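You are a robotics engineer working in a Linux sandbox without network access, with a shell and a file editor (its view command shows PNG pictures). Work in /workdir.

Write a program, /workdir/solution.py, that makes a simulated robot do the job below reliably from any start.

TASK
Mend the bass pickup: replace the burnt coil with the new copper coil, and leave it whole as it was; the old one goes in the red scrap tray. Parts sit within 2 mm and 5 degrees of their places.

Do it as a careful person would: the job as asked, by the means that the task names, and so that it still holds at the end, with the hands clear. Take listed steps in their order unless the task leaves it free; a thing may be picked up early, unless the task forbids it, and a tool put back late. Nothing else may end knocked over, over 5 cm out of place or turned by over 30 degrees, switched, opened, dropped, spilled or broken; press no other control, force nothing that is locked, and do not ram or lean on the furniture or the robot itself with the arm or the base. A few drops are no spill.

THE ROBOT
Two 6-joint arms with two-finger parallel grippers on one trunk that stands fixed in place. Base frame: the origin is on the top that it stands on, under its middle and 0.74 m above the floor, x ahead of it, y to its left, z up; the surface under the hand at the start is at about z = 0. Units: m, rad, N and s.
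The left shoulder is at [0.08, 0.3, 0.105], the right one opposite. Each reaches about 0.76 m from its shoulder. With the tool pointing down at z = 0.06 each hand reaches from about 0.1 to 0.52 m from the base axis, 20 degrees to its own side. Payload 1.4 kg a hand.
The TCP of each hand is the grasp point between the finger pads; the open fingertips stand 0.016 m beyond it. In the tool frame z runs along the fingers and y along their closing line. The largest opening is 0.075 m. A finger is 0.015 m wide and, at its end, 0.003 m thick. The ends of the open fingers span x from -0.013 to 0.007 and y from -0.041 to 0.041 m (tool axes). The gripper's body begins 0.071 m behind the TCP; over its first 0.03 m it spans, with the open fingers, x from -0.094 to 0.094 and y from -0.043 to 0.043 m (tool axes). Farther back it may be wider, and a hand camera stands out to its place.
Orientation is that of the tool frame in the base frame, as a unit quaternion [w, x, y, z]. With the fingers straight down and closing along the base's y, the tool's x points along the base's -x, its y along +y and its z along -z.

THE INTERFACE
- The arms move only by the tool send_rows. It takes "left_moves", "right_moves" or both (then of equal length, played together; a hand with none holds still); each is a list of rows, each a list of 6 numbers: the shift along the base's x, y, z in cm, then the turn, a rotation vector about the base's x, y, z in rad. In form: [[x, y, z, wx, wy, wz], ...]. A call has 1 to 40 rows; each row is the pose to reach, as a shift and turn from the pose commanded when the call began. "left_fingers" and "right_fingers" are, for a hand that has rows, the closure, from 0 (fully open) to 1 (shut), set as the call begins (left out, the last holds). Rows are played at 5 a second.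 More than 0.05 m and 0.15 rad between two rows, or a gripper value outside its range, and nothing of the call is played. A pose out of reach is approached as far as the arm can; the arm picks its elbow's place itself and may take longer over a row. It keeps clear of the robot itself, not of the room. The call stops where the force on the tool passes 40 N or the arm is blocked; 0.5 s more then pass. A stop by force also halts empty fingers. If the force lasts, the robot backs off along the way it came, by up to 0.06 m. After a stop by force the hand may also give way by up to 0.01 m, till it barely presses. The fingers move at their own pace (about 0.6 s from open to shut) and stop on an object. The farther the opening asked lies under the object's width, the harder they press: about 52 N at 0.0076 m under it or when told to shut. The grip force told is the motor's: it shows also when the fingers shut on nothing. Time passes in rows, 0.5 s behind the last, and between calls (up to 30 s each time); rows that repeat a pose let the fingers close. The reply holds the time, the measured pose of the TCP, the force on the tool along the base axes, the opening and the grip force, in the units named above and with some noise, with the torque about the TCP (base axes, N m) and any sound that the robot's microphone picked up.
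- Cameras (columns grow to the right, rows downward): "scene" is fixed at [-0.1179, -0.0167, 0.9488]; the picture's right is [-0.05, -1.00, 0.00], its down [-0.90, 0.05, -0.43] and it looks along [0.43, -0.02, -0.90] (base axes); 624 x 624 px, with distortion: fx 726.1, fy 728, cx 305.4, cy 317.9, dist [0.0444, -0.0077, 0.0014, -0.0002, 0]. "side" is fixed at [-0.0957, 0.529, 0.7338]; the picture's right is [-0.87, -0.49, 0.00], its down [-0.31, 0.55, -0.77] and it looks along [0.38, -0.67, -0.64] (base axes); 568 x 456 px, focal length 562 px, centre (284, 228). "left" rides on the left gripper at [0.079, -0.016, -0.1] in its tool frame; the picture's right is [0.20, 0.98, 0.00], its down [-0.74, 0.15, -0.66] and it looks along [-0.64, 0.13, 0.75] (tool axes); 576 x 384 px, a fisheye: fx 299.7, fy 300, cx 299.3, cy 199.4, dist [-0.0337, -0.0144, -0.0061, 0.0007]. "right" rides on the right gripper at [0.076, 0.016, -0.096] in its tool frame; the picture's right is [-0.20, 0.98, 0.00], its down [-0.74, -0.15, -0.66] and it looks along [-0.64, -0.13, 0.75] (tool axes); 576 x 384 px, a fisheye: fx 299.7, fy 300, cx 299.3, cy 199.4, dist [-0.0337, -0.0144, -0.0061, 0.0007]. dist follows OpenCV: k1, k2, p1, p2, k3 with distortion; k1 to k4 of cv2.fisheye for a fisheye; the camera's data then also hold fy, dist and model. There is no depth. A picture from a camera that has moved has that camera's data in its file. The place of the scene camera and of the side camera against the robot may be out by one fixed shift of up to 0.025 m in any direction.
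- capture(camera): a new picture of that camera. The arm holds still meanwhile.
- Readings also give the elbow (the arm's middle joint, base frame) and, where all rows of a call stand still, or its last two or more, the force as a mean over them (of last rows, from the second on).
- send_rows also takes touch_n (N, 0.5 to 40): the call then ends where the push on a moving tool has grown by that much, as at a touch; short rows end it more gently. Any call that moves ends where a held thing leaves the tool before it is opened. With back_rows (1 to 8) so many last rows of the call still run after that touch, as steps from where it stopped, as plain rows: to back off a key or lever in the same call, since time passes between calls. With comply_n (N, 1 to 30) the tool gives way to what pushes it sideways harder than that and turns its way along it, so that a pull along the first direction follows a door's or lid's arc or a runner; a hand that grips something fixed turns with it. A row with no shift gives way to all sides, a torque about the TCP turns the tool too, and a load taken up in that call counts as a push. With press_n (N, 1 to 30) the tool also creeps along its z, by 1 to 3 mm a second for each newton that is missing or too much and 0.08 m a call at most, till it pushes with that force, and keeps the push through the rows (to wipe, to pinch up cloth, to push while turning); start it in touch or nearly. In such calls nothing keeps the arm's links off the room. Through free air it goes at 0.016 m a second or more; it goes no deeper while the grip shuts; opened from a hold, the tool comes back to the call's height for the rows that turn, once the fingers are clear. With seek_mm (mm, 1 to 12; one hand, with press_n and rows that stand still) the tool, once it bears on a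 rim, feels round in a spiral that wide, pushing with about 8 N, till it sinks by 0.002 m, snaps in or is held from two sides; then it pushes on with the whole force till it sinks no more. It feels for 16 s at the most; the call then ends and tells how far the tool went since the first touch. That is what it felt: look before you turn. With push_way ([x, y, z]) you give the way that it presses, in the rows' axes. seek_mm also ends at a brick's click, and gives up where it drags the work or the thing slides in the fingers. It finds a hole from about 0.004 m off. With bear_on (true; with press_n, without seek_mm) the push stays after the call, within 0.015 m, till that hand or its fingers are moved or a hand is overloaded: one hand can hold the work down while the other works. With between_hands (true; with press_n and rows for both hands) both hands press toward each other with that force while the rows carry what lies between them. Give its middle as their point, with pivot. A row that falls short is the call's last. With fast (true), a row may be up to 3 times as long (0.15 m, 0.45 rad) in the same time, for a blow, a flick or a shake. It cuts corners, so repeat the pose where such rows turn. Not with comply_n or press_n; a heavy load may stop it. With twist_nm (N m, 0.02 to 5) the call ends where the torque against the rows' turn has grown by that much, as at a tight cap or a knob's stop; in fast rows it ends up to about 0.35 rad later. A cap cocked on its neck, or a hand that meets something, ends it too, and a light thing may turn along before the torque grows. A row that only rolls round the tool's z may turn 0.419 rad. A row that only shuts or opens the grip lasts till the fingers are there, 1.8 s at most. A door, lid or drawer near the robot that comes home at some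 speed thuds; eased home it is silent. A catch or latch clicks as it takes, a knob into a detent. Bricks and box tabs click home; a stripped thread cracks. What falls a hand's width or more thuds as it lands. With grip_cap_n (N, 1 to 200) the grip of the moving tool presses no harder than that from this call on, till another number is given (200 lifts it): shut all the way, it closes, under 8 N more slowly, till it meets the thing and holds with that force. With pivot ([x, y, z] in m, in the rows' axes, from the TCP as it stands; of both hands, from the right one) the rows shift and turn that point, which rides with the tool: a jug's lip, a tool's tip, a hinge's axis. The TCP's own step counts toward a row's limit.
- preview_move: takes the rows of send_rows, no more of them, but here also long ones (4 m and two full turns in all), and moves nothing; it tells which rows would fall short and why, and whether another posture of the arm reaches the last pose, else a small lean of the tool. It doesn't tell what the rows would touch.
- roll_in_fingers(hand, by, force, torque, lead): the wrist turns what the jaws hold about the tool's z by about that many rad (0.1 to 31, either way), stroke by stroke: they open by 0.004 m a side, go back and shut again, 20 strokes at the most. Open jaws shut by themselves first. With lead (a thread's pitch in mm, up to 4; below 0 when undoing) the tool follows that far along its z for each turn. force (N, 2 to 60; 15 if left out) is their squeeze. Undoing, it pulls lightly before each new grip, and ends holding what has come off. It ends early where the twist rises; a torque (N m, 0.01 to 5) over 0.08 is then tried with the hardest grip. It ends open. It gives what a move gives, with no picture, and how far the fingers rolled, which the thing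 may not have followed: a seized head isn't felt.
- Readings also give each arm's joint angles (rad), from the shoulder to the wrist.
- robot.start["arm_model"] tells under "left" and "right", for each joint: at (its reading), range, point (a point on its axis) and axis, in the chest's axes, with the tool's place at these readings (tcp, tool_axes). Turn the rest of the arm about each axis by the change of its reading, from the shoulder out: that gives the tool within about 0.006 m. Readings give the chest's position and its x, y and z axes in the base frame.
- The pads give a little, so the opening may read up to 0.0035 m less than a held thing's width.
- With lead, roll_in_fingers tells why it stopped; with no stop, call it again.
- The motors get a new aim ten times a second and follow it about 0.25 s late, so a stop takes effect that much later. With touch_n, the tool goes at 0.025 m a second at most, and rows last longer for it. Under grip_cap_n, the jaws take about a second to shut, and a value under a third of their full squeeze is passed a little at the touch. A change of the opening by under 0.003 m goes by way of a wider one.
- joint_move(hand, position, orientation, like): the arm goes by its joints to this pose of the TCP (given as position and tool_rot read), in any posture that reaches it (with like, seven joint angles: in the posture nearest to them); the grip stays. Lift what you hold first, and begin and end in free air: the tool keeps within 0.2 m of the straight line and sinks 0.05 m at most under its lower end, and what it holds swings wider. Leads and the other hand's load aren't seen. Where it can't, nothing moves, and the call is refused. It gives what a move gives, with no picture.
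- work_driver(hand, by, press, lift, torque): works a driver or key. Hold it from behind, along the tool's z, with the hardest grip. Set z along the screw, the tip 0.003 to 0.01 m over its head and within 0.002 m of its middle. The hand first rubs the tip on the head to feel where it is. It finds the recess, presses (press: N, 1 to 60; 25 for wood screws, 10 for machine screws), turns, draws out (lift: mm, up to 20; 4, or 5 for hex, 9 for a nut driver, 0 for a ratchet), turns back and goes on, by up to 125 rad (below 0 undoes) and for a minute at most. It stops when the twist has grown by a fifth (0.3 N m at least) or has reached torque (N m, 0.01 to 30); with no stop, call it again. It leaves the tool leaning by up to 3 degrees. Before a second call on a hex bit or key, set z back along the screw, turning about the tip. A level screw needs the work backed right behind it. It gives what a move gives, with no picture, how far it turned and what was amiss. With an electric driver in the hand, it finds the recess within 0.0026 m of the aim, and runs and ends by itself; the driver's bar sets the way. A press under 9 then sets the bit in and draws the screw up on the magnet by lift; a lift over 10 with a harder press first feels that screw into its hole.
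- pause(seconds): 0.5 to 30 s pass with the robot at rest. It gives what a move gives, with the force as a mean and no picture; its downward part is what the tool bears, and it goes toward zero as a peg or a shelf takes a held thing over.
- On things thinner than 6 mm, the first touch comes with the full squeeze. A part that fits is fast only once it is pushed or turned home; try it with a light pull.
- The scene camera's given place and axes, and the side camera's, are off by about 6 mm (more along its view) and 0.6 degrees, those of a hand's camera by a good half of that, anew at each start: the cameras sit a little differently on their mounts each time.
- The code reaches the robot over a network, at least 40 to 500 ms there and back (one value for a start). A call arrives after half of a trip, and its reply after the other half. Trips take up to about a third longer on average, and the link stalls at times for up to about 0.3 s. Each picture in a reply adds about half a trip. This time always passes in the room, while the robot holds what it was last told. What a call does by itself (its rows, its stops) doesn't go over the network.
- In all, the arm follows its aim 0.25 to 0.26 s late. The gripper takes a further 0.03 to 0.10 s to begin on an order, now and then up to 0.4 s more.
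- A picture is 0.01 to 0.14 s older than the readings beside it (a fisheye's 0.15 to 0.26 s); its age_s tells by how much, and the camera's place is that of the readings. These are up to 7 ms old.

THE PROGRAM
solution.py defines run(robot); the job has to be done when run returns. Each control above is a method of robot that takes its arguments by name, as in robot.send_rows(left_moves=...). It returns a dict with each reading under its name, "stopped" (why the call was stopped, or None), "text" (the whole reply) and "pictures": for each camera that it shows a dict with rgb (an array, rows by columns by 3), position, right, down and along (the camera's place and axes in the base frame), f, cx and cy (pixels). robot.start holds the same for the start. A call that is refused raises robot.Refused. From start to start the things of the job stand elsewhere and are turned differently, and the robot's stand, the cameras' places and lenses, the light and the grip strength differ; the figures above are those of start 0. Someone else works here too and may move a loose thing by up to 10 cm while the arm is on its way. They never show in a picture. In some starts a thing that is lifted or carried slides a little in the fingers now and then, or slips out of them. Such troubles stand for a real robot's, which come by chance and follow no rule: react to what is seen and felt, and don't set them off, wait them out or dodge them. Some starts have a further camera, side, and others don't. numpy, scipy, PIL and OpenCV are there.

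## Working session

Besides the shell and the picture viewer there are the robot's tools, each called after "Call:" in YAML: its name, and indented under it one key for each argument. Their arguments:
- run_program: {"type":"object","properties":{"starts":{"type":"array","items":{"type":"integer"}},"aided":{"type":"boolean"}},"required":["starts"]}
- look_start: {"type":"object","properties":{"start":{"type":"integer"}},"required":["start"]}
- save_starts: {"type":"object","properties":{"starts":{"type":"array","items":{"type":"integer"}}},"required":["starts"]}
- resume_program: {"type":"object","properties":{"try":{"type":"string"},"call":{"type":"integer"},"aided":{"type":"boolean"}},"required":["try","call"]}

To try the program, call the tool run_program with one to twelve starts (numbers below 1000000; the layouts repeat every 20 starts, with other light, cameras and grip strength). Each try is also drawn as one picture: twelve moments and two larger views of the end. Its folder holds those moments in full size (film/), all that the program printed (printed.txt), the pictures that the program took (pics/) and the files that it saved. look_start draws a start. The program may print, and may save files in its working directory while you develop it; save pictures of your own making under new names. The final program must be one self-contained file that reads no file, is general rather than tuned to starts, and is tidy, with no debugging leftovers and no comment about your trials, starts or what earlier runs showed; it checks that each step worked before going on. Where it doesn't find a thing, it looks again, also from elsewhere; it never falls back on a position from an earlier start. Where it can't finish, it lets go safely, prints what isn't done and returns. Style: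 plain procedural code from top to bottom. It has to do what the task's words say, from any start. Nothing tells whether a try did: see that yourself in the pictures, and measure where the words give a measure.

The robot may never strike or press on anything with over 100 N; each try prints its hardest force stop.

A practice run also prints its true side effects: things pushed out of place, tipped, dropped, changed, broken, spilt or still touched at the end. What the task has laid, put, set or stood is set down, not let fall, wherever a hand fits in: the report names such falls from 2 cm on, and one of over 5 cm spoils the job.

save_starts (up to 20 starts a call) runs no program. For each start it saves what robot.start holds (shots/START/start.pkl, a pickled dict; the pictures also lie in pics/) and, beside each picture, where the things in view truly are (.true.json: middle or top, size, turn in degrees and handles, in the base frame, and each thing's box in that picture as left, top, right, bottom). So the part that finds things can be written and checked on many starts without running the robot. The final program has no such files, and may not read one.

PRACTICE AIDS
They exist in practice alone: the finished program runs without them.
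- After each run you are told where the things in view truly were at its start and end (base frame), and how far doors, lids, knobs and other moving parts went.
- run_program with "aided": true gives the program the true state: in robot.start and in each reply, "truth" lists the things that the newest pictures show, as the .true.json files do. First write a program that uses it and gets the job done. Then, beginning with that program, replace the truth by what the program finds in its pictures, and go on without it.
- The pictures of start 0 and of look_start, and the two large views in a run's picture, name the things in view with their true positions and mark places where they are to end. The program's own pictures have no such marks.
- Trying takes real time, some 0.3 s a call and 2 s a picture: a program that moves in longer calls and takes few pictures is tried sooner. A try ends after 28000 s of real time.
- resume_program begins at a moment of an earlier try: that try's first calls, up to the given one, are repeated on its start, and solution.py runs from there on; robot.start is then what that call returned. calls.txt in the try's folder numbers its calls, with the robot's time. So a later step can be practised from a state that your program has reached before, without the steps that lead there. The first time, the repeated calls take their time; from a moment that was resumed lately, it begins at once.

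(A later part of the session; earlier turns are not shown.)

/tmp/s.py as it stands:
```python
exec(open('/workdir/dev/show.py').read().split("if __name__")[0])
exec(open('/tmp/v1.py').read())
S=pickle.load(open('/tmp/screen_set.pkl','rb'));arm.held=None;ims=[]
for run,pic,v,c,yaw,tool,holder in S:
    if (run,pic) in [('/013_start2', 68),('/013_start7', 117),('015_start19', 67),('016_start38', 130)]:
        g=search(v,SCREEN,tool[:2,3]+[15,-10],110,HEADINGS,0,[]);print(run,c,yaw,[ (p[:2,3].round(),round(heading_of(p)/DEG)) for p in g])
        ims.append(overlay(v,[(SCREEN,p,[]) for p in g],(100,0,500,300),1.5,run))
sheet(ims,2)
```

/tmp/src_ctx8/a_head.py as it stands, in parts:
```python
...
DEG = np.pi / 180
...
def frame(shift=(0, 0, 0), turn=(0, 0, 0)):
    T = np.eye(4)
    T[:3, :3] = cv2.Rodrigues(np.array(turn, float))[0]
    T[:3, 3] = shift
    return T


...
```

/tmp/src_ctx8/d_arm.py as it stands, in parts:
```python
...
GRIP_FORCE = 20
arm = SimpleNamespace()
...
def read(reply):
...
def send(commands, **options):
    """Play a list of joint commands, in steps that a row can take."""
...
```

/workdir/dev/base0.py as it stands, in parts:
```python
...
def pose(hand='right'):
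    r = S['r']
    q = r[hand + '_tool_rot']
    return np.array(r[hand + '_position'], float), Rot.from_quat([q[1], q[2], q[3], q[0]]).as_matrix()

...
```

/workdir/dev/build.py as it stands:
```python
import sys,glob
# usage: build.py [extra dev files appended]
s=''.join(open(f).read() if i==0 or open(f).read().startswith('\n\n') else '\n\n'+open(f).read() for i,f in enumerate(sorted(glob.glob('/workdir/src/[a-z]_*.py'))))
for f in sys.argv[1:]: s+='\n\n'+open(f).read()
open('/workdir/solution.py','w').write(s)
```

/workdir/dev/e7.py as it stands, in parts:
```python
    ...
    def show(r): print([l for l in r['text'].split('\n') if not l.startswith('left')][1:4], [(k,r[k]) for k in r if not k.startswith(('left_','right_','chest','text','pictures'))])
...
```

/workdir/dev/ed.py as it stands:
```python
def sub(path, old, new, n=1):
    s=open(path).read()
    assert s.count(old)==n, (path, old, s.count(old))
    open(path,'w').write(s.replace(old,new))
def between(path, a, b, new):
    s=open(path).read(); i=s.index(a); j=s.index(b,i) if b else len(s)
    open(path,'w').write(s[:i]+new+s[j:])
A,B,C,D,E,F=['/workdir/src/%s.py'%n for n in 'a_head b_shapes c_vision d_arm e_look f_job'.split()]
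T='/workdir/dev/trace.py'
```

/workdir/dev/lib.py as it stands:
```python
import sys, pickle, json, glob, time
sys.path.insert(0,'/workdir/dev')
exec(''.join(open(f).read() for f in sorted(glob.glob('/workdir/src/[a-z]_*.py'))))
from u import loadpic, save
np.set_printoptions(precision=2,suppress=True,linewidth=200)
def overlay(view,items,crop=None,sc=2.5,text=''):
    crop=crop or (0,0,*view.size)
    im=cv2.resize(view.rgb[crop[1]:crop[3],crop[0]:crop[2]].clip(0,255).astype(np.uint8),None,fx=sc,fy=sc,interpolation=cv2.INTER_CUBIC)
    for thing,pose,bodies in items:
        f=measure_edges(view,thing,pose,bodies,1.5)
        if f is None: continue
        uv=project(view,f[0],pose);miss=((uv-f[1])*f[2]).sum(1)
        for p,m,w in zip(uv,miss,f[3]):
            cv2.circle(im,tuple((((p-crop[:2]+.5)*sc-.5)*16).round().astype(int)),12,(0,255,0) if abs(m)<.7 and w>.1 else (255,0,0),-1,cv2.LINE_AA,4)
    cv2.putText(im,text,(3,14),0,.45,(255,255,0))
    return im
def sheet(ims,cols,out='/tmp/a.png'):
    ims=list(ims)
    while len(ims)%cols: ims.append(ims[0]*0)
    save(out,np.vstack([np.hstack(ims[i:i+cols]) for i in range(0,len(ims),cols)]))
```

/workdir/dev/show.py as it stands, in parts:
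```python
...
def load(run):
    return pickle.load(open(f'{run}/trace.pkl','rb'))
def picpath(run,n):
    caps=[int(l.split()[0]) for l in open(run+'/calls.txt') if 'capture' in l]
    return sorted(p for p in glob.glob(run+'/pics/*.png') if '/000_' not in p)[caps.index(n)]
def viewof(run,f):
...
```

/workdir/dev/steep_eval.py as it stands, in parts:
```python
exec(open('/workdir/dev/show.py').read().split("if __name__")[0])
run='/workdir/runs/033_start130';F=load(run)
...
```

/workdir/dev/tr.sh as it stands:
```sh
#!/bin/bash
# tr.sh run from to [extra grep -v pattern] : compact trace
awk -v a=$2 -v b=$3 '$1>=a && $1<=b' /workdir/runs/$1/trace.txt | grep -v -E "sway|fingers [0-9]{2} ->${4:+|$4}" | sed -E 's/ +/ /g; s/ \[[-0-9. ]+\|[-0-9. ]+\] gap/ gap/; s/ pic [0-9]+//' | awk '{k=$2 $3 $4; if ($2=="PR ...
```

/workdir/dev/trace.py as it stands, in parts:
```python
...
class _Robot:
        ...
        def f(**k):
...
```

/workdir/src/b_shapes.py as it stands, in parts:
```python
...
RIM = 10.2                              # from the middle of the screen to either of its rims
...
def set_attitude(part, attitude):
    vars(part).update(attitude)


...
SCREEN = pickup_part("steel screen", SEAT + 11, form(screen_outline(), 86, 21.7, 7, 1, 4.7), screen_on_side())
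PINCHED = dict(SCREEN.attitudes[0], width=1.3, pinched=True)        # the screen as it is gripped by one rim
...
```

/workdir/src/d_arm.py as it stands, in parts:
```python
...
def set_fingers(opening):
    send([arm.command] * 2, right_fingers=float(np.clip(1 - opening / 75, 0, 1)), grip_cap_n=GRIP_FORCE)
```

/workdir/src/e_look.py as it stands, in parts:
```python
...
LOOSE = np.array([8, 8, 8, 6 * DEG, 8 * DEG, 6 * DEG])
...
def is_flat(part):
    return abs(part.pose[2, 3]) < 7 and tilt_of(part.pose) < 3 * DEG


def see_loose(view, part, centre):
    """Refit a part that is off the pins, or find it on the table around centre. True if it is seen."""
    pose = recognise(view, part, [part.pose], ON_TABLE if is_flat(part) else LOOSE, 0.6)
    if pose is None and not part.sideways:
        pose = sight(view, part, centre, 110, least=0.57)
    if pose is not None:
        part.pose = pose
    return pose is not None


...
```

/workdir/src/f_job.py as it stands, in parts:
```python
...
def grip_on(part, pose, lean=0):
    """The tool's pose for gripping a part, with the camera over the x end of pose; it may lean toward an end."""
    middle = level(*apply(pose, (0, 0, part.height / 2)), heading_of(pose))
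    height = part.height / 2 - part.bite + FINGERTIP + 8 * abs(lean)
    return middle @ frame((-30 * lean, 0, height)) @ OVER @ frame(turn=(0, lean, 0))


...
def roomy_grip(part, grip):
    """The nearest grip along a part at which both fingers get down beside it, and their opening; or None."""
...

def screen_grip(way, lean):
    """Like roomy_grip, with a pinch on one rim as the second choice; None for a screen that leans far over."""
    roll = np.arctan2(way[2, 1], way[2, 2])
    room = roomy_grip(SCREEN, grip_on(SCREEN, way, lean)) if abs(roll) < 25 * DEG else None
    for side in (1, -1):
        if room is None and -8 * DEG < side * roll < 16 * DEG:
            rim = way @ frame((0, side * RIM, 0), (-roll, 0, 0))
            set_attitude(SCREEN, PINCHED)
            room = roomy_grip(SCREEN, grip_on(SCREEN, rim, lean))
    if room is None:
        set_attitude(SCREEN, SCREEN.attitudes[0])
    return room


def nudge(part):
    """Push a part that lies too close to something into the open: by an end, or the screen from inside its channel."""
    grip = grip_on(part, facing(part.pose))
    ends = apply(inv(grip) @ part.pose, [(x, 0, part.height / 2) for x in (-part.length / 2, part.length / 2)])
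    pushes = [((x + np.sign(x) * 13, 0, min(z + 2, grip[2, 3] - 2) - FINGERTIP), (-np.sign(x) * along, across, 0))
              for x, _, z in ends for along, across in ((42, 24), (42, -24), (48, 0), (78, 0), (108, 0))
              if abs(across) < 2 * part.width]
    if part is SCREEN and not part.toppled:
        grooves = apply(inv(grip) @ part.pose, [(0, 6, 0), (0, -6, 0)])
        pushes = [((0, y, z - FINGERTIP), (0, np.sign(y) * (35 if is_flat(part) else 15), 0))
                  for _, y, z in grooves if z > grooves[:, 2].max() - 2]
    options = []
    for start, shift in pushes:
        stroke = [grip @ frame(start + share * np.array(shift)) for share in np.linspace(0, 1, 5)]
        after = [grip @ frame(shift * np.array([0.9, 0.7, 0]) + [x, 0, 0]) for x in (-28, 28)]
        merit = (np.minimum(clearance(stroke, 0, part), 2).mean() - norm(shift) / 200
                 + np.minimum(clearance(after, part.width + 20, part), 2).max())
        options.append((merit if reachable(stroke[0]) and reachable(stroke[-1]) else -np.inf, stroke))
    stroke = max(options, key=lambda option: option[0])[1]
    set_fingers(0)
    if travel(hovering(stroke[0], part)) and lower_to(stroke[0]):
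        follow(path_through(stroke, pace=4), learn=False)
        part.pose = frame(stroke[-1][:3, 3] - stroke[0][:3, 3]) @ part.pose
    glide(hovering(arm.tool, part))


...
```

```bash
cd /workdir && python3 - <<'EOF'
exec(open('dev/ed.py').read())
sub(D,'''    send([arm.command] * 2, right_fingers=float(np.clip(1 - opening / 75, 0, 1)), grip_cap_n=GRIP_FORCE)
''','''    send([arm.command] * 2, right_fingers=float(np.clip(1 - opening / 75, 0, 1)), grip_cap_n=GRIP_FORCE)
    if 0 < opening < arm.gap - 1.2:
        send([arm.command] * 7)
''')
EOF
python3 dev/mkresume.py 033_start130 199 'steel screen' 'fit,is_fitted'; python3 dev/build.py dev/trace.py dev/resume.py
```

```text
(no output)
```

Call:
resume_program:
  try: "033_start130"
  call: 203
  aided: true

```text
start 130: the program ran to its end; ended at 792 s after 151 calls; force stops 0; side effects: none; picture: runs/037_start130/film.png
truly, at the start (base frame, m): copper coil middle [0.158, -0.023, 0.006], turned -109.0 degrees; white taped coil middle [0.269, -0.115, 0.044], turned -90.0 degrees; blue pickup cover middle [0.269, -0.115, 0.039], turned -90.0 degrees; scrap top [0.284, -0.275, 0.004], turned 0.0 degrees; valve shield middle [0.379, 0.275, 0.03], turned -90.0 degrees; valve shield middle [0.439, 0.275, 0.03], turned -90.0 degrees; valve shield middle [0.379, 0.219, 0.03], turned -90.0 degrees; green pilot jewel middle [0.319, 0.275, 0.009], turned -90.0 degrees; valve shield middle [0.379, 0.163, 0.03], turned -90.0 degrees; red scrap tray middle [0.284, -0.275, 0.013], turned 0.0 degrees; pointer knob middle [0.259, 0.275, 0.008], turned -100.0 degrees; red fuse cap middle [0.319, 0.163, 0.01], turned -90.0 degrees; pointer knob middle [0.259, 0.219, 0.008], turned -145.0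 degrees; red patch plug middle [0.31, -0.422, 0.007], turned -90.0 degrees; pointer knob middle [0.259, 0.163, 0.008], turned -60.0 degrees; pointer knob middle [0.199, 0.275, 0.008], turned -70.0 degrees
truly, at the end (base frame, m): copper coil middle [0.269, -0.115, 0.031], turned -90.0 degrees; steel screen middle [0.225, -0.116, 0.011], turned -90.0 degrees; white taped coil middle [0.187, -0.122, 0.007], turned -88.0 degrees; blue pickup cover middle [0.37, -0.134, 0.014], turned -90.0 degrees; burnt coil middle [0.283, -0.275, 0.01], turned 180.0 degrees; scrap top [0.284, -0.275, 0.004], turned 0.0 degrees; valve shield middle [0.379, 0.275, 0.03], turned -90.0 degrees; valve shield middle [0.439, 0.275, 0.03], turned -90.0 degrees; valve shield middle [0.379, 0.219, 0.03], turned -90.0 degrees; green pilot jewel middle [0.319, 0.275, 0.009], turned -90.0 degrees; valve shield middle [0.379, 0.163, 0.03], turned -90.0 degrees; pointer knob middle [0.259, 0.275, 0.008], turned -100.0 degrees; red fuse cap middle [0.319, 0.163, 0.01], turned -90.0 degrees; pointer knob middle [0.259, 0.219, 0.008], turned -145.0 degrees; red scrap tray middle [0.284, -0.275, 0.013], turned 0.0 degrees; pointer knob middle [0.259, 0.163, 0.008], turned -60.0 degrees
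eback (most recent call last):
  File "solution.py", line 1574, in run
    try: _run(_Robot(robot))
         ~~~~^^^^^^^^^^^^^^^
  File "solution.py", line 1591, in _run
    set_fingers(part.width+20); locate(part); bring(part,fit,is_fitted); print('done')
                                              ~~~~~^^^^^^^^^^^^^^^^^^^^
  File "solution.py", line 1535, in g
    try: r=f(*a,**k)
           ~^^^^^^^^
  File "solution.py", line 1454, in bring
    raise Unfinished(f"the {part.name} could not be brought to its place")
<run_path>.Unfinished: the steel screen could not be brought to its place
```

```bash
cd /workdir && W=175 dev/tr.sh 037_start130 7 75 "see (holder|cover|copper|burnt|white)|choose_grip|see steel screen\*? (pic [0-9]+ )?None|locate|take|< screen_grip" | awk '{k=$1 $2; if ($2=="see" && k==p) {if ($0 !~ / (7|8|9)[0-9]\/(9|10)/) next}; p=k; print}' | head -70
```

```text
 7 see steel screen* (250.0 -116.0 0.5 h89.9 t0.2) 57/92 51/97 55/89 true [250, -116, 32] -90.0 43
 7 see steel screen (258.4 -117.6 28.1 h89.9 t44.9) 76/100 75/100 73/100 true [250, -116, 32] -90.0 43
 7 > bring steel screen fit is_fitted
 9 move (258.4 -142.6 95.0 h-90.1 t0.0) gap 41.9 t 417
 10 see steel screen (258.1 -117.5 28.6 h89.5 t44.8) 75/100 true [250, -116, 32] -90.0 43
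 12 move (255.6 -117.5 74.0 h-90.5 t0.0) gap 41.9 t 420
 13 see steel screen (258.1 -118.1 29.2 h89.5 t43.4) 76/100 true [250, -116, 32] -90.0 43
 13 > screen_grip (258.1 -118.1 29.2 h-90.5 t43.4) 0
 13 > nudge steel screen
 14 fingers 0 -> 0.0
 15 move (253.7 -118.1 74.0 h-90.5 t0.0) gap 0.0 t 426
 16 move (253.7 -118.1 41.1 h-90.5 t0.0) gap 0.0 t 428
 18 move (240.5 -118.5 73.5 h-90.1 t0.7) gap 0.0 t 431
 21 move (242.9 -143.0 95.0 h-90.5 t0.0) gap 41.9 t 435
 22 see steel screen* (306.3 -230.1 0.0 h-0.5 t0.0) 63/88 51/96 56/68 true [246, -115, 27] -89.0 9
 22 see steel screen (253.2 -118.5 22.4 h90.1 t8.0) 72/100 72/100 72/100 true [246, -115, 27] -89.0 9
 24 move (253.2 -143.5 95.0 h-89.9 t0.0) gap 41.9 t 447
 25 see steel screen (253.7 -118.7 23.6 h89.9 t10.1) 74/98 true [246, -115, 27] -89.0 9
 27 move (253.1 -118.7 74.5 h-90.1 t0.0) gap 41.9 t 450
 28 see steel screen (252.1 -117.0 23.9 h90.1 t9.7) 76/97 true [246, -115, 27] -89.0 9
 28 > screen_grip (252.1 -117.0 23.9 h-89.9 t9.7) 0
 28 > nudge steel screen
 29 fingers 0 -> 0.0
 30 move (246.2 -117.0 74.5 h-89.9 t0.0) gap 0.0 t 456
 31 move (246.2 -117.0 38.8 h-89.9 t0.0) gap 0.0 t 458
 33 move (233.3 -116.2 63.5 h-89.5 t0.4) gap 0.0 t 461
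 36 move (237.2 -142.1 95.0 h-89.9 t0.0) gap 41.3 t 466
 37 see steel screen* (306.8 -229.8 0.0 h179.5 t0.0) 70/81 57/91 62/83 true [225, -116, 11] -90.0 53
 38 move (217.9 -101.1 95.0 h140.1 t0.0) gap 41.3 t 480
 39 see steel screen (233.7 -118.6 0.1 h89.8 t0.1) 37/99 36/98 28/87 true [225, -116, 11] -90.0 53
 40 move (218.0 -133.2 95.0 h-139.9 t0.0) gap 41.3 t 494
 41 see steel screen (235.8 -117.5 1.3 h89.1 t0.0) 39/100 31/87 17/88 true [225, -116, 11] -90.0 53
 43 move (233.1 -142.9 95.0 h-89.6 t0.0) gap 41.3 t 510
 44 see steel screen (233.9 -114.9 3.3 h90.1 t51.9) 61/62 true [225, -116, 11] -90.0 53
 46 move (230.2 -117.9 58.0 h-89.6 t0.0) gap 41.3 t 514
 47 see steel screen (233.2 -116.0 5.4 h89.8 t52.8) 62/80 true [225, -116, 11] -90.0 53
 48 see steel screen (232.7 -117.0 6.9 h90.0 t51.2) 60/69 true [225, -116, 11] -90.0 53
 49 move (233.1 -142.9 95.0 h-89.6 t0.0) gap 41.3 t 518
 50 see steel screen (234.4 -118.2 6.9 h89.6 t51.4) 62/56 true [225, -116, 11] -90.0 53
 51 move (213.7 -101.9 95.0 h140.4 t0.0) gap 41.3 t 532
 52 see steel screen (231.1 -116.2 9.3 h90.0 t51.3) 60/100 true [225, -116, 11] -90.0 53
 54 move (231.1 -141.2 95.0 h-90.0 t0.0) gap 41.3 t 539
 55 see steel screen (234.0 -116.2 5.3 h90.0 t55.0) 68/85 true [225, -116, 11] -90.0 53
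 57 move (228.4 -116.3 58.0 h-90.0 t0.0) gap 41.3 t 543
 58 see steel screen (233.1 -117.5 8.9 h89.7 t51.8) 64/78 true [225, -116, 11] -90.0 53
 59 see steel screen (233.1 -117.3 7.3 h90.0 t52.0) 60/77 true [225, -116, 11] -90.0 53
 60 move (231.1 -141.2 95.0 h-90.0 t0.0) gap 41.3 t 547
 61 see steel screen (233.8 -118.9 8.7 h89.5 t53.3) 64/64 true [225, -116, 11] -90.0 53
 62 move (212.0 -100.2 95.0 h140.0 t0.0) gap 41.3 t 561
 63 see steel screen (230.6 -114.8 11.8 h90.5 t51.7) 62/99 true [225, -116, 11] -90.0 53
 65 move (230.8 -139.8 95.0 h-89.5 t0.0) gap 41.3 t 569
 66 see steel screen (232.9 -116.2 10.0 h89.9 t57.3) 50/78 true [225, -116, 11] -90.0 53
 68 move (227.9 -114.9 58.0 h-89.5 t0.0) gap 41.3 t 573
 71 move (230.8 -139.8 95.0 h-89.5 t0.0) gap 41.3 t 577
 72 see steel screen* (271.7 -207.5 0.1 h-0.3 t0.0) 51/91 47/88 55/69 true [225, -116, 11] -90.0 53
 73 move (211.3 -98.9 95.0 h140.5 t0.0) gap 41.3 t 591
 74 see steel screen (230.1 -115.3 12.2 h90.6 t52.0) 61/99 true [225, -116, 11] -90.0 53
```

```bash
cd /workdir && python3 - <<'EOF'
exec(open('dev/ed.py').read())
sub('dev/show.py',"""    return sorted(p for p in glob.glob(run+'/pics/*.png') if '/000_' not in p)[caps.index(n)]""",
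"""    pics=sorted(p for p in glob.glob(run+'/pics/*.png') if '/000_' not in p)
    if len(pics)<len(caps):
        own=sorted({f['pic'][0] for f in load(run)});shift=caps[-len(pics)]-own[0];caps=[c-shift for c in caps[-len(pics):]]
    return pics[caps.index(n)]""")
EOF
python3 dev/show.py 037_start130 4 1.5 180,40,400,270 28:screen 44:screen 47:screen 52:screen 55:screen 58:screen 66:screen 74:screen
```

```text
(no output)
```

View /tmp/a.png

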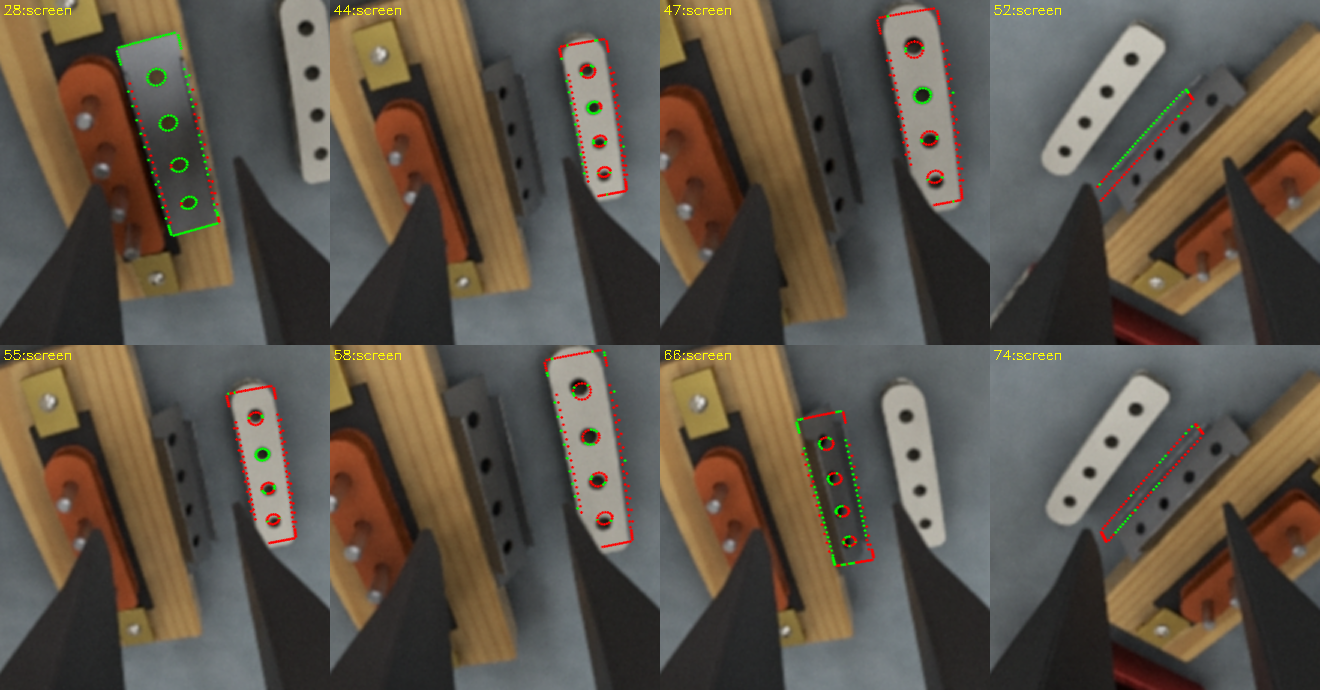

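```bash
cd /workdir && python3 - <<'EOF'
exec(open('dev/ed.py').read())
sub(E,"ON_TABLE if is_flat(part) else LOOSE, 0.6)","ON_TABLE if is_flat(part) else LOOSE, 0.6 * part.pose[2, 2])")
between(F,'def screen_grip(','def nudge(','''def screen_grip(way, lean):
    """Like roomy_grip, but a hemmed-in screen may be pinched by one rim, and one that leans far over is not gripped."""
    roll = np.arctan2(way[2, 1], way[2, 2])
    room = roomy_grip(SCREEN, grip_on(SCREEN, way, lean)) if abs(roll) < 25 * DEG else None
    if abs(roll) < 16 * DEG and (room is None or room[1] < SCREEN.width + 12):
        set_attitude(SCREEN, PINCHED)
        rims = [way @ frame((0, y, 0), (-roll, 0, 0)) for y in (RIM, -RIM)]
        pinches = [pinch for rim in rims if (pinch := roomy_grip(SCREEN, grip_on(SCREEN, rim, lean)))]
        if pinches:
            return max(pinches, key=lambda pinch: pinch[1])
        set_attitude(SCREEN, SCREEN.attitudes[0])
    return room


''')
EOF
python3 dev/build.py dev/trace.py dev/resume.py
```

```text
(no output)
```

Call:
resume_program:
  try: "033_start130"
  call: 203
  aided: true

```text
start 130: the program ran to its end; ended at 623 s after 120 calls; force stops 0; side effects: none; picture: runs/038_start130/film.png
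truly, at the start (base frame, m): copper coil middle [0.158, -0.023, 0.006], turned -109.0 degrees; white taped coil middle [0.269, -0.115, 0.044], turned -90.0 degrees; blue pickup cover middle [0.269, -0.115, 0.039], turned -90.0 degrees; scrap top [0.284, -0.275, 0.004], turned 0.0 degrees; valve shield middle [0.379, 0.275, 0.03], turned -90.0 degrees; valve shield middle [0.439, 0.275, 0.03], turned -90.0 degrees; valve shield middle [0.379, 0.219, 0.03], turned -90.0 degrees; green pilot jewel middle [0.319, 0.275, 0.009], turned -90.0 degrees; valve shield middle [0.379, 0.163, 0.03], turned -90.0 degrees; red scrap tray middle [0.284, -0.275, 0.013], turned 0.0 degrees; pointer knob middle [0.259, 0.275, 0.008], turned -100.0 degrees; red fuse cap middle [0.319, 0.163, 0.01], turned -90.0 degrees; pointer knob middle [0.259, 0.219, 0.008], turned -145.0 degrees; red patch plug middle [0.31, -0.422, 0.007], turned -90.0 degrees; pointer knob middle [0.259, 0.163, 0.008], turned -60.0 degrees; pointer knob middle [0.199, 0.275, 0.008], turned -70.0 degrees
truly, at the end (base frame, m): copper coil middle [0.269, -0.115, 0.031], turned -90.0 degrees; steel screen middle [0.269, -0.115, 0.04], turned -90.0 degrees; white taped coil middle [0.187, -0.122, 0.007], turned -88.0 degrees; blue pickup cover middle [0.37, -0.134, 0.014], turned -90.0 degrees; burnt coil middle [0.283, -0.275, 0.01], turned 180.0 degrees; scrap top [0.284, -0.275, 0.004], turned 0.0 degrees; valve shield middle [0.379, 0.275, 0.03], turned -90.0 degrees; valve shield middle [0.439, 0.275, 0.03], turned -90.0 degrees; valve shield middle [0.379, 0.219, 0.03], turned -90.0 degrees; green pilot jewel middle [0.319, 0.275, 0.009], turned -90.0 degrees; valve shield middle [0.379, 0.163,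 0.03], turned -90.0 degrees; red scrap tray middle [0.284, -0.275, 0.013], turned 0.0 degrees; pointer knob middle [0.259, 0.275, 0.008], turned -100.0 degrees; red fuse cap middle [0.319, 0.163, 0.01], turned -90.0 degrees; pointer knob middle [0.259, 0.219, 0.008], turned -145.0 degrees; pointer knob middle [0.259, 0.163, 0.008], turned -60.0 degrees
The steel screen is not in the fingers.
The steel screen is not in the fingers.
The steel screen is not in the fingers.
The steel screen is not in the fingers.
The steel screen is not in the fingers.
done
```

```bash
cd /workdir && W=175 dev/tr.sh 038_start130 0 120
```

```text
 2 > locate steel screen
 3 see holder (273.6 -118.2 0.3 h-90.1 t0.1) 85/60 
 3 see holder (273.6 -118.2 0.3 h-90.1 t0.1) 85/60 85/60 85/60 
 3 see steel screen None 23/0 true [250, -116, 32] -90.0 43
 3 see steel screen None 18/53 true [250, -116, 32] -90.0 43
 3 see steel screen* None 21/38 true [250, -116, 32] -90.0 43
 4 move (233.5 -151.5 95.0 h-140.4 t0.0) gap 41.9 t 394
 5 see holder (273.3 -117.3 0.3 h-90.2 t0.1) 84/68 
 5 see holder (273.3 -117.3 0.3 h-90.2 t0.1) 84/68 84/68 84/68 
 5 see steel screen None 30/0 true [250, -116, 32] -90.0 43
 5 see steel screen None 24/57 true [250, -116, 32] -90.0 43
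 5 see steel screen* None 24/51 true [250, -116, 32] -90.0 43
 5 see steel screen None 26/91 20/100 16/95 true [250, -116, 32] -90.0 43
 5 see steel screen* (269.7 -124.1 0.0 h89.8 t0.0) 56/93 52/90 48/89 rel[6.85 -3.58 -0.25 | 0.1 -0.0 0.0] true [250, -116, 32] -90.0 43
 5 see steel screen None 29/91 27/95 26/94 true [250, -116, 32] -90.0 43
 5 see steel screen* (296.7 -216.0 3.6 h0.2 t24.3) 62/87 55/93 56/89 true [250, -116, 32] -90.0 43
 6 move (252.6 -160.6 95.0 h-90.4 t0.0) gap 41.9 t 404
 7 see holder (274.8 -117.3 -0.0 h-90.1 t0.4) 83/68 
 7 see holder (274.8 -117.3 -0.1 h-90.1 t0.4) 83/68 83/68 83/68 
 7 see steel screen None 44/0 true [250, -116, 32] -90.0 43
 7 see steel screen None 23/45 true [250, -116, 32] -90.0 43
 7 see steel screen* None 19/41 true [250, -116, 32] -90.0 43
 7 see steel screen None 25/100 21/95 22/84 true [250, -116, 32] -90.0 43
 7 see steel screen* (307.8 -228.5 -0.0 h0.0 t0.0) 62/91 56/92 53/97 true [250, -116, 32] -90.0 43
 7 see steel screen (257.8 -117.7 28.7 h89.9 t44.3) 78/100 77/100 72/100 true [250, -116, 32] -90.0 43
 7 see steel screen* (256.7 -237.7 3.3 h0.5 t26.0) 59/97 58/98 56/97 true [250, -116, 32] -90.0 43
 7 > bring steel screen fit is_fitted
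 7 > take steel screen
 9 move (257.8 -142.7 95.0 h-90.1 t0.0) gap 41.9 t 414
 10 see burnt coil None 0/0/0 true [283, -275, 10] 180.0 0
 10 see burnt coil None 41/47/17 37/38/20 41/41/14 true [283, -275, 10] 180.0 0
 10 see steel screen (258.3 -118.5 29.9 h89.4 t44.6) 74/100 true [250, -116, 32] -90.0 43
 10 see white coil (194.1 -124.6 0.7 h-88.0 t0.3) 83/62/100 true [187, -122, 7] -88.0 0
 10 see cover (375.4 -137.0 -0.4 h-90.4 t0.1) 75/100 true [370, -134, 14] -90.0 0
 10 > choose_grip steel screen
 11 < choose_grip (array([[ -0.01, 0.71, -0.7 , 258
 12 move (255.8 -118.5 74.0 h-90.6 t0.0) gap 41.9 t 418
 13 see steel screen (258.0 -117.1 28.1 h89.5 t43.8) 79/100 true [250, -116, 32] -90.0 43
 13 > screen_grip (258.0 -117.1 28.1 h-90.5 t43.8) 0
 13 > nudge steel screen
 14 fingers 0 -> 0.0
 15 move (253.7 -117.1 74.0 h-90.5 t0.0) gap 0.0 t 423
 16 move (253.7 -117.1 40.0 h-90.5 t0.0) gap 0.0 t 425
 18 move (241.2 -117.2 73.6 h-90.1 t0.8) gap 0.0 t 429
 19 > locate steel screen
 20 see holder (274.5 -117.5 0.4 h-90.2 t0.1) 85/72 
 20 see holder (274.5 -117.5 0.4 h-90.1 t0.1) 86/72 85/72 85/72 
 20 see steel screen None 32/0 true [243, -116, 26] -92.0 0
 20 see steel screen None 18/73 true [243, -116, 26] -92.0 0
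 20 see steel screen* None 31/36 true [243, -116, 26] -92.0 0
 21 move (242.8 -142.0 95.0 h-90.5 t0.0) gap 41.9 t 433
 22 see holder (275.5 -117.2 -1.2 h-90.7 t0.2) 69/70 
 22 see holder (275.2 -118.9 -0.1 h-90.7 t0.2) 74/69 73/69 73/69 
 22 see steel screen None 38/0 true [243, -116, 26] -92.0 0
 22 see steel screen None 26/67 true [243, -116, 26] -92.0 0
 22 see steel screen* None 27/22 true [243, -116, 26] -92.0 0
 22 see steel screen (253.8 -102.2 0.6 h87.2 t0.1) 31/96 31/95 23/85 true [243, -116, 26] -92.0 0
 22 see steel screen* (308.0 -230.0 0.0 h179.4 t0.0) 73/83 55/91 46/93 true [243, -116, 26] -92.0 0
 22 see steel screen (249.3 -119.6 21.3 h87.5 t0.8) 74/94 74/94 74/94 true [243, -116, 26] -92.0 0
 22 see steel screen* (249.2 -148.7 37.2 h82.6 t25.3) 65/97 60/96 58/96 true [243, -116, 26] -92.0 0
 23 move (224.0 -100.8 95.0 h139.5 t0.0) gap 41.9 t 448
 24 see holder (273.1 -114.6 0.0 h-90.5 t0.5) 87/70 
 24 see holder (273.1 -114.6 0.0 h-90.5 t0.5) 87/70 87/70 87/70 
 24 see steel screen None 34/0 true [243, -116, 26] -92.0 0
 24 see steel screen (243.4 -113.6 31.5 h90.2 t41.6) 31/97 true [243, -116, 26] -92.0 0
 24 see steel screen* (244.6 -115.6 25.5 h90.2 t46.2) 69/47 true [243, -116, 26] -92.0 0
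 24 see steel screen (256.2 -120.9 -0.0 h87.6 t0.1) 30/100 32/84 22/100 true [243, -116, 26] -92.0 0
 24 see steel screen* (242.1 -117.9 0.4 h87.7 t0.1) 47/97 56/72 47/79 true [243, -116, 26] -92.0 0
 24 see steel screen (247.5 -116.3 21.4 h87.6 t1.8) 76/100 76/100 76/100 true [243, -116, 26] -92.0 0
 24 see steel screen* (244.7 -117.3 10.6 h87.3 t30.6) 85/84 81/86 74/87 true [243, -116, 26] -92.0 0
 24 > take steel screen
 26 move (246.4 -141.3 95.0 h-92.4 t0.0) gap 41.9 t 464
 27 see burnt coil None 0/0/0 true [283, -275, 10] 180.0 0
 27 see burnt coil None 34/28/51 24/25/51 31/37/30 true [283, -275, 10] 180.0 0
 27 see steel screen (249.4 -117.5 19.9 h88.2 t1.3) 78/93 true [243, -116, 26] -92.0 0
 27 see white coil (193.9 -124.6 0.5 h-87.7 t0.2) 82/61/100 true [187, -122, 7] -88.0 0
 27 see cover (375.3 -136.5 -0.1 h-90.1 t0.2) 73/100 true [370, -134, 14] -90.0 0
 27 > choose_grip steel screen
 28 < choose_grip (array([[ -0.03, 1. , 0.01, 249
 29 move (249.4 -117.6 74.1 h-91.8 t0.0) gap 41.9 t 467
 30 see steel screen (248.5 -117.5 20.2 h88.0 t1.0) 84/98 true [243, -116, 26] -92.0 0
 30 > screen_grip (248.5 -117.5 20.2 h-92.0 t1.0) 0
 30 < screen_grip (array([[ -0.04, -1. , -0. , 238
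 32 move (238.3 -117.2 49.2 h-92.0 t0.0) gap 21.1 t 472
 33 move (238.3 -117.2 38.5 h-92.0 t0.0) gap 21.1 t 473
 34 fingers 0 -> 0.0
 34 PRINT The steel screen is not in the fingers.
 35 > locate steel screen
 36 see holder (275.1 -117.7 -0.3 h-90.4 t0.3) 89/73 
 36 see holder (275.1 -117.7 -0.3 h-90.4 t0.3) 90/73 89/73 89/73 
 36 see steel screen None 43/0 true [244, -116, 26] -90.0 0
 36 see steel screen (248.7 -119.7 23.7 h86.7 t2.3) 44/91 true [244, -116, 26] -90.0 0
 36 see steel screen* (249.6 -117.3 18.9 h89.6 t1.4) 51/86 true [244, -116, 26] -90.0 0
 37 move (247.6 -142.5 95.0 h-92.0 t0.0) gap 21.1 t 481
 38 see holder (276.2 -118.2 -0.9 h-90.6 t0.2) 55/71 
 38 see holder (275.8 -119.7 -0.0 h-90.5 t0.2) 65/67 65/67 65/67 
 38 see steel screen (251.5 -120.1 20.7 h89.6 t1.1) 81/96 true [244, -116, 26] -90.0 0
 38 see steel screen* (247.8 -118.7 18.6 h90.0 t0.8) 50/71 true [244, -116, 26] -90.0 0
 38 > take steel screen
 40 move (251.3 -145.1 95.0 h-90.4 t0.0) gap 42.2 t 485
 41 see burnt coil None 0/0/0 true [283, -275, 10] 180.0 0
 41 see burnt coil None 28/25/61 36/35/21 37/34/16 true [283, -275, 10] 180.0 0
 41 see steel screen (250.9 -119.5 21.9 h89.5 t0.5) 77/92 true [244, -116, 26] -90.0 0
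 41 see white coil (194.1 -125.0 0.3 h-88.1 t0.0) 82/67/100 true [187, -122, 7] -88.0 0
 41 see cover (375.8 -138.0 -1.1 h-90.5 t0.3) 76/100 true [370, -134, 14] -90.0 0
 41 > choose_grip steel screen
 42 < choose_grip (array([[ -0.01, 1. , 0.01, 250
 43 move (250.9 -119.5 73.8 h-90.5 t0.0) gap 42.2 t 488
 44 see steel screen (249.9 -117.4 20.3 h89.7 t1.1) 79/99 true [244, -116, 26] -90.0 0
 44 > screen_grip (249.9 -117.4 20.3 h-90.3 t1.1) 0
 44 < screen_grip (array([[ -0. , -1. , -0. , 239
 46 move (239.7 -117.4 49.2 h-90.3 t0.0) gap 21.1 t 492
 47 move (239.7 -117.4 38.5 h-90.3 t0.0) gap 21.1 t 494
 49 fingers 0 -> 0.0
 49 PRINT The steel screen is not in the fingers.
 50 > locate steel screen
 51 see holder (274.4 -117.8 -0.1 h-90.4 t0.2) 90/58 
 51 see holder (274.4 -117.8 -0.1 h-90.4 t0.2) 90/58 90/58 90/58 
 51 see steel screen None 48/0 true [244, -117, 26] -90.0 0
 51 see steel screen (250.3 -118.6 20.7 h89.9 t1.2) 86/99 true [244, -117, 26] -90.0 0
 51 see steel screen* (250.7 -116.4 18.3 h89.4 t2.6) 48/72 true [244, -117, 26] -90.0 0
 51 > take steel screen
 53 move (250.2 -143.6 95.0 h-90.1 t0.0) gap 42.2 t 506
 54 see burnt coil None 0/0/0 true [283, -275, 10] 180.0 0
 54 see burnt coil None 39/34/26 25/28/32 30/33/25 true [283, -275, 10] 180.0 0
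 54 see steel screen (251.3 -120.9 22.3 h89.3 t0.4) 76/94 true [244, -117, 26] -90.0 0
 54 see white coil (194.5 -125.9 0.2 h-88.1 t0.2) 81/62/100 true [187, -122, 7] -88.0 0
 54 see cover (376.5 -138.9 -0.7 h-90.4 t0.4) 75/100 true [370, -134, 14] -90.0 0
 54 > choose_grip steel screen
 55 < choose_grip (array([[ -0.01, 1. , -0.01, 251
 56 move (251.3 -120.9 73.9 h-90.7 t0.0) gap 42.2 t 510
 57 see steel screen (250.0 -117.6 20.6 h89.8 t1.2) 84/99 true [244, -117, 26] -90.0 0
 57 > screen_grip (250.0 -117.6 20.6 h-90.2 t1.2) 0
 57 < screen_grip (array([[ -0. , -1. , -0. , 239
 59 move (239.8 -117.7 49.4 h-90.2 t0.0) gap 21.1 t 514
 60 move (239.8 -117.7 38.7 h-90.2 t0.0) gap 21.1 t 516
 61 fingers 0 -> 0.0
 61 PRINT The steel screen is not in the fingers.
 62 > locate steel screen
 63 see holder (275.0 -117.1 -0.2 h-90.2 t0.2) 89/72 
 63 see holder (275.0 -117.1 -0.2 h-90.1 t0.2) 89/72 89/72 89/72 
 63 see steel screen None 49/0 true [244, -117, 26] -90.0 0
 63 see steel screen (251.1 -118.2 20.3 h90.1 t1.4) 84/92 true [244, -117, 26] -90.0 0
 63 see steel screen* (250.2 -118.1 20.6 h90.0 t1.1) 46/85 true [244, -117, 26] -90.0 0
 63 > take steel screen
 65 move (251.1 -143.2 95.0 h-89.9 t0.0) gap 41.9 t 525
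 66 see burnt coil None 0/0/0 true [283, -275, 10] 180.0 0
 66 see burnt coil None 31/27/29 35/35/23 43/37/18 true [283, -275, 10] 180.0 0
 66 see steel screen (251.3 -121.3 22.2 h89.4 t0.1) 76/92 true [244, -117, 26] -90.0 0
 66 see white coil (194.4 -125.8 0.0 h-88.2 t0.4) 81/65/100 true [187, -122, 7] -88.0 0
 66 see cover (376.3 -139.2 -0.6 h-90.3 t0.5) 75/100 true [370, -134, 14] -90.0 0
 66 > choose_grip steel screen
 67 < choose_grip (array([[ -0.01, 1. , 0. , 251
 68 move (251.3 -121.3 73.8 h-90.6 t0.0) gap 41.9 t 528
 69 see steel screen (249.9 -118.1 20.4 h89.7 t1.0) 84/99 true [244, -117, 26] -90.0 0
 69 > screen_grip (249.9 -118.1 20.4 h-90.3 t1.0) 0
 69 < screen_grip (array([[ -0.01, -1. , -0. , 239
 71 move (239.7 -118.1 49.5 h-90.3 t0.0) gap 21.1 t 532
 72 move (239.7 -118.1 38.8 h-90.3 t0.0) gap 21.1 t 534
 73 fingers 0 -> 0.0
 73 PRINT The steel screen is not in the fingers.
 74 > locate steel screen
 75 see holder (274.6 -117.1 -0.2 h-90.3 t0.3) 89/69 
 75 see holder (274.6 -117.1 -0.2 h-90.3 t0.3) 89/69 89/69 89/69 
 75 see steel screen None 40/0 true [244, -117, 26] -90.0 0
 75 see steel screen (250.5 -118.8 20.5 h89.9 t1.1) 81/94 true [244, -117, 26] -90.0 0
 75 see steel screen* (250.5 -119.0 21.7 h90.6 t2.0) 65/78 true [244, -117, 26] -90.0 0
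 75 > take steel screen
 77 move (250.5 -143.8 95.0 h-90.1 t0.0) gap 41.9 t 542
 78 see burnt coil None 0/0/0 true [283, -275, 10] 180.0 0
 78 see burnt coil None 40/30/21 18/19/43 37/33/14 true [283, -275, 10] 180.0 0
 78 see steel screen (251.2 -121.6 22.0 h89.4 t0.9) 77/92 true [244, -117, 26] -90.0 0
 78 see white coil (194.2 -125.6 -0.3 h-88.2 t0.4) 79/64/100 true [187, -122, 7] -88.0 0
 78 see cover (376.4 -139.0 -0.8 h-90.2 t0.4) 75/100 true [370, -134, 14] -90.0 0
 78 > choose_grip steel screen
 79 < choose_grip (array([[ -0.01, 1. , 0.01, 251
 80 move (251.3 -121.6 73.8 h-90.6 t0.0) gap 41.9 t 546
 81 see steel screen (250.0 -118.4 20.7 h89.7 t1.0) 82/99 true [244, -117, 26] -90.0 0
 81 > screen_grip (250.0 -118.4 20.7 h-90.3 t1.0) 0
 81 < screen_grip (array([[ -0. , -1. , -0. , 239
 83 move (239.8 -118.4 63.6 h-90.3 t0.0) gap 21.1 t 550
 84 move (239.8 -118.4 49.6 h-90.3 t0.0) gap 21.1 t 551
 85 move (239.8 -118.4 38.9 h-90.3 t0.0) gap 21.1 t 552
 86 fingers 0 -> 1.0
 87 move (239.8 -118.4 77.4 h-90.3 t0.0) gap 1.0 t 560
 88 see steel screen (250.5 -120.7 58.3 h89.4 t0.5) grip[0.63 10.28 -18.54 | 0.1 -0.5 -0.1] true [244, -118, 63] -90.0 0
 88 > fit view
 88 > park view
 88 > set_down (119.6 -92.1 0.0 h89.4 t0.0)
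 89 move (109.3 -91.5 30.6 h-90.5 t0.5) gap 1.0 t 565
 90 see steel screen (118.6 -91.4 11.4 h89.9 t1.6) grip[0.25 10.22 -18.36 | 0.1 1.3 0.4] true [115, -92, 15] -90.0 0
 91 move (109.4 -91.2 16.4 h-90.9 t1.3) gap 0.0 t 567
 91 PRINT The steel screen is not in the fingers.
 91 < set_down False
 92 > locate steel screen
 93 see steel screen (120.2 -91.8 -0.9 h88.9 t0.7) 72/99 true [115, -92, 4] -91.0 0
 93 see steel screen* (121.1 -91.9 -0.5 h88.7 t0.4) 34/88 true [115, -92, 4] -91.0 0
 93 > take steel screen
 95 move (119.7 -116.8 95.0 h-91.1 t0.0) gap 42.2 t 574
 96 see steel screen None 35/56 true [125, -93, 4] -91.0 0
 96 see steel screen (130.6 -93.5 0.3 h88.5 t0.3) 84/99 47/91 45/88 true [125, -93, 4] -91.0 0
 96 see white coil (192.3 -124.0 -0.0 h-88.3 t0.6) 88/67/100 true [187, -122, 7] -88.0 0
 96 > choose_grip steel screen
 97 < choose_grip (array([[ -0.03, 1. , 0. , 130.58]
 98 move (130.6 -93.5 43.3 h-91.5 t0.0) gap 42.2 t 578
 99 see steel screen (131.4 -92.7 -1.0 h88.5 t0.5) 71/99 true [125, -93, 4] -91.0 0
 99 > screen_grip (131.4 -92.7 -1.0 h-91.5 t0.5) 0
 99 < screen_grip (array([[ -0.03, -1. , -0. , 131.43]
100 move (131.4 -92.7 28.0 h-91.5 t0.0) gap 42.2 t 580
101 move (131.4 -92.7 17.3 h-91.5 t0.0) gap 42.2 t 581
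102 fingers 0 -> 21.1
103 move (131.4 -92.7 56.0 h-91.5 t0.0) gap 21.1 t 586
104 see steel screen (131.5 -93.1 36.5 h88.8 t1.1) grip[-0.73 0.19 -17.91 | 0.1 1.0 0.2] true [126, -93, 41] -91.0 0
104 > fit view
105 move (274.5 -117.8 74.7 h-90.5 t0.8) gap 21.1 t 589
105 > line_up 55.0
106 see holder (276.3 -118.9 -0.4 h-90.5 t0.1) 97/100 
106 see steel screen (275.4 -118.3 57.8 h89.6 t0.5) rel[-0.64 -0.75 58.24 | 0.3 -0.4 0.0] grip[-0.12 0.03 -17.09 | 0.0 0.3 0.0] true [268, -115, 62] -90.0 0
110 see holder (274.9 -118.3 -0.2 h-90.5 t0.1) 97/100 
110 see steel screen (276.2 -118.6 54.5 h89.7 t0.6) rel[0.20 1.36 54.63 | 0.1 0.5 0.2] grip[-0.28 0.01 -17.31 | 0.2 0.7 0.2] true [270, -116, 59] -90.0 0
113 see holder (274.5 -117.8 -0.1 h-90.3 t0.1) 98/100 
113 see steel screen (274.7 -118.4 54.9 h89.5 t0.1) rel[0.56 0.25 54.91 | -0.0 0.1 -0.2] grip[-0.29 0.06 -17.38 | 0.2 0.7 0.2] true [269, -116, 59] -90.0 1
113 < line_up True
113 > slide_down steel screen
115 < slide_down True
116 see holder (275.1 -117.9 -0.2 h-90.4 t0.3) 96/100 
116 see steel screen (274.8 -117.3 35.5 h89.8 t0.2) rel[-0.82 -0.21 35.71 | 0.0 -0.2 0.2] grip[-0.11 -0.05 -16.85 | 0.2 0.5 0.2] true [269, -114, 40] -90.0 0
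116 see steel screen (274.7 -117.1 35.9 h90.0 t1.7) rel[-1.05 -0.31 36.07 | -0.1 1.4 0.4] grip[-0.34 -0.16 -16.48 | 0.0 2.1 0.4] true [269, -114, 40] -90.0 0
119 move (275.1 -117.5 75.2 h-90.4 t0.4) gap 41.9 t 623
119 > locate steel screen
120 see holder (275.0 -118.7 0.5 h-90.4 t0.2) 97/100 
120 see steel screen (274.8 -118.1 35.9 h-90.3 t0.4) 73/98 rel[-0.67 -0.18 35.48 | 0.1 0.2 0.1] true [269, -115, 40] -90.0 0
120 PRINT done
120 offsets [ 0. -2.4 3.11 -26.21 24.63 -31.29] play [ 7.24 15.81 15.78 12.07 14.63 12.5 ] mount [ 77.47 19.04 -101.7 ]
```

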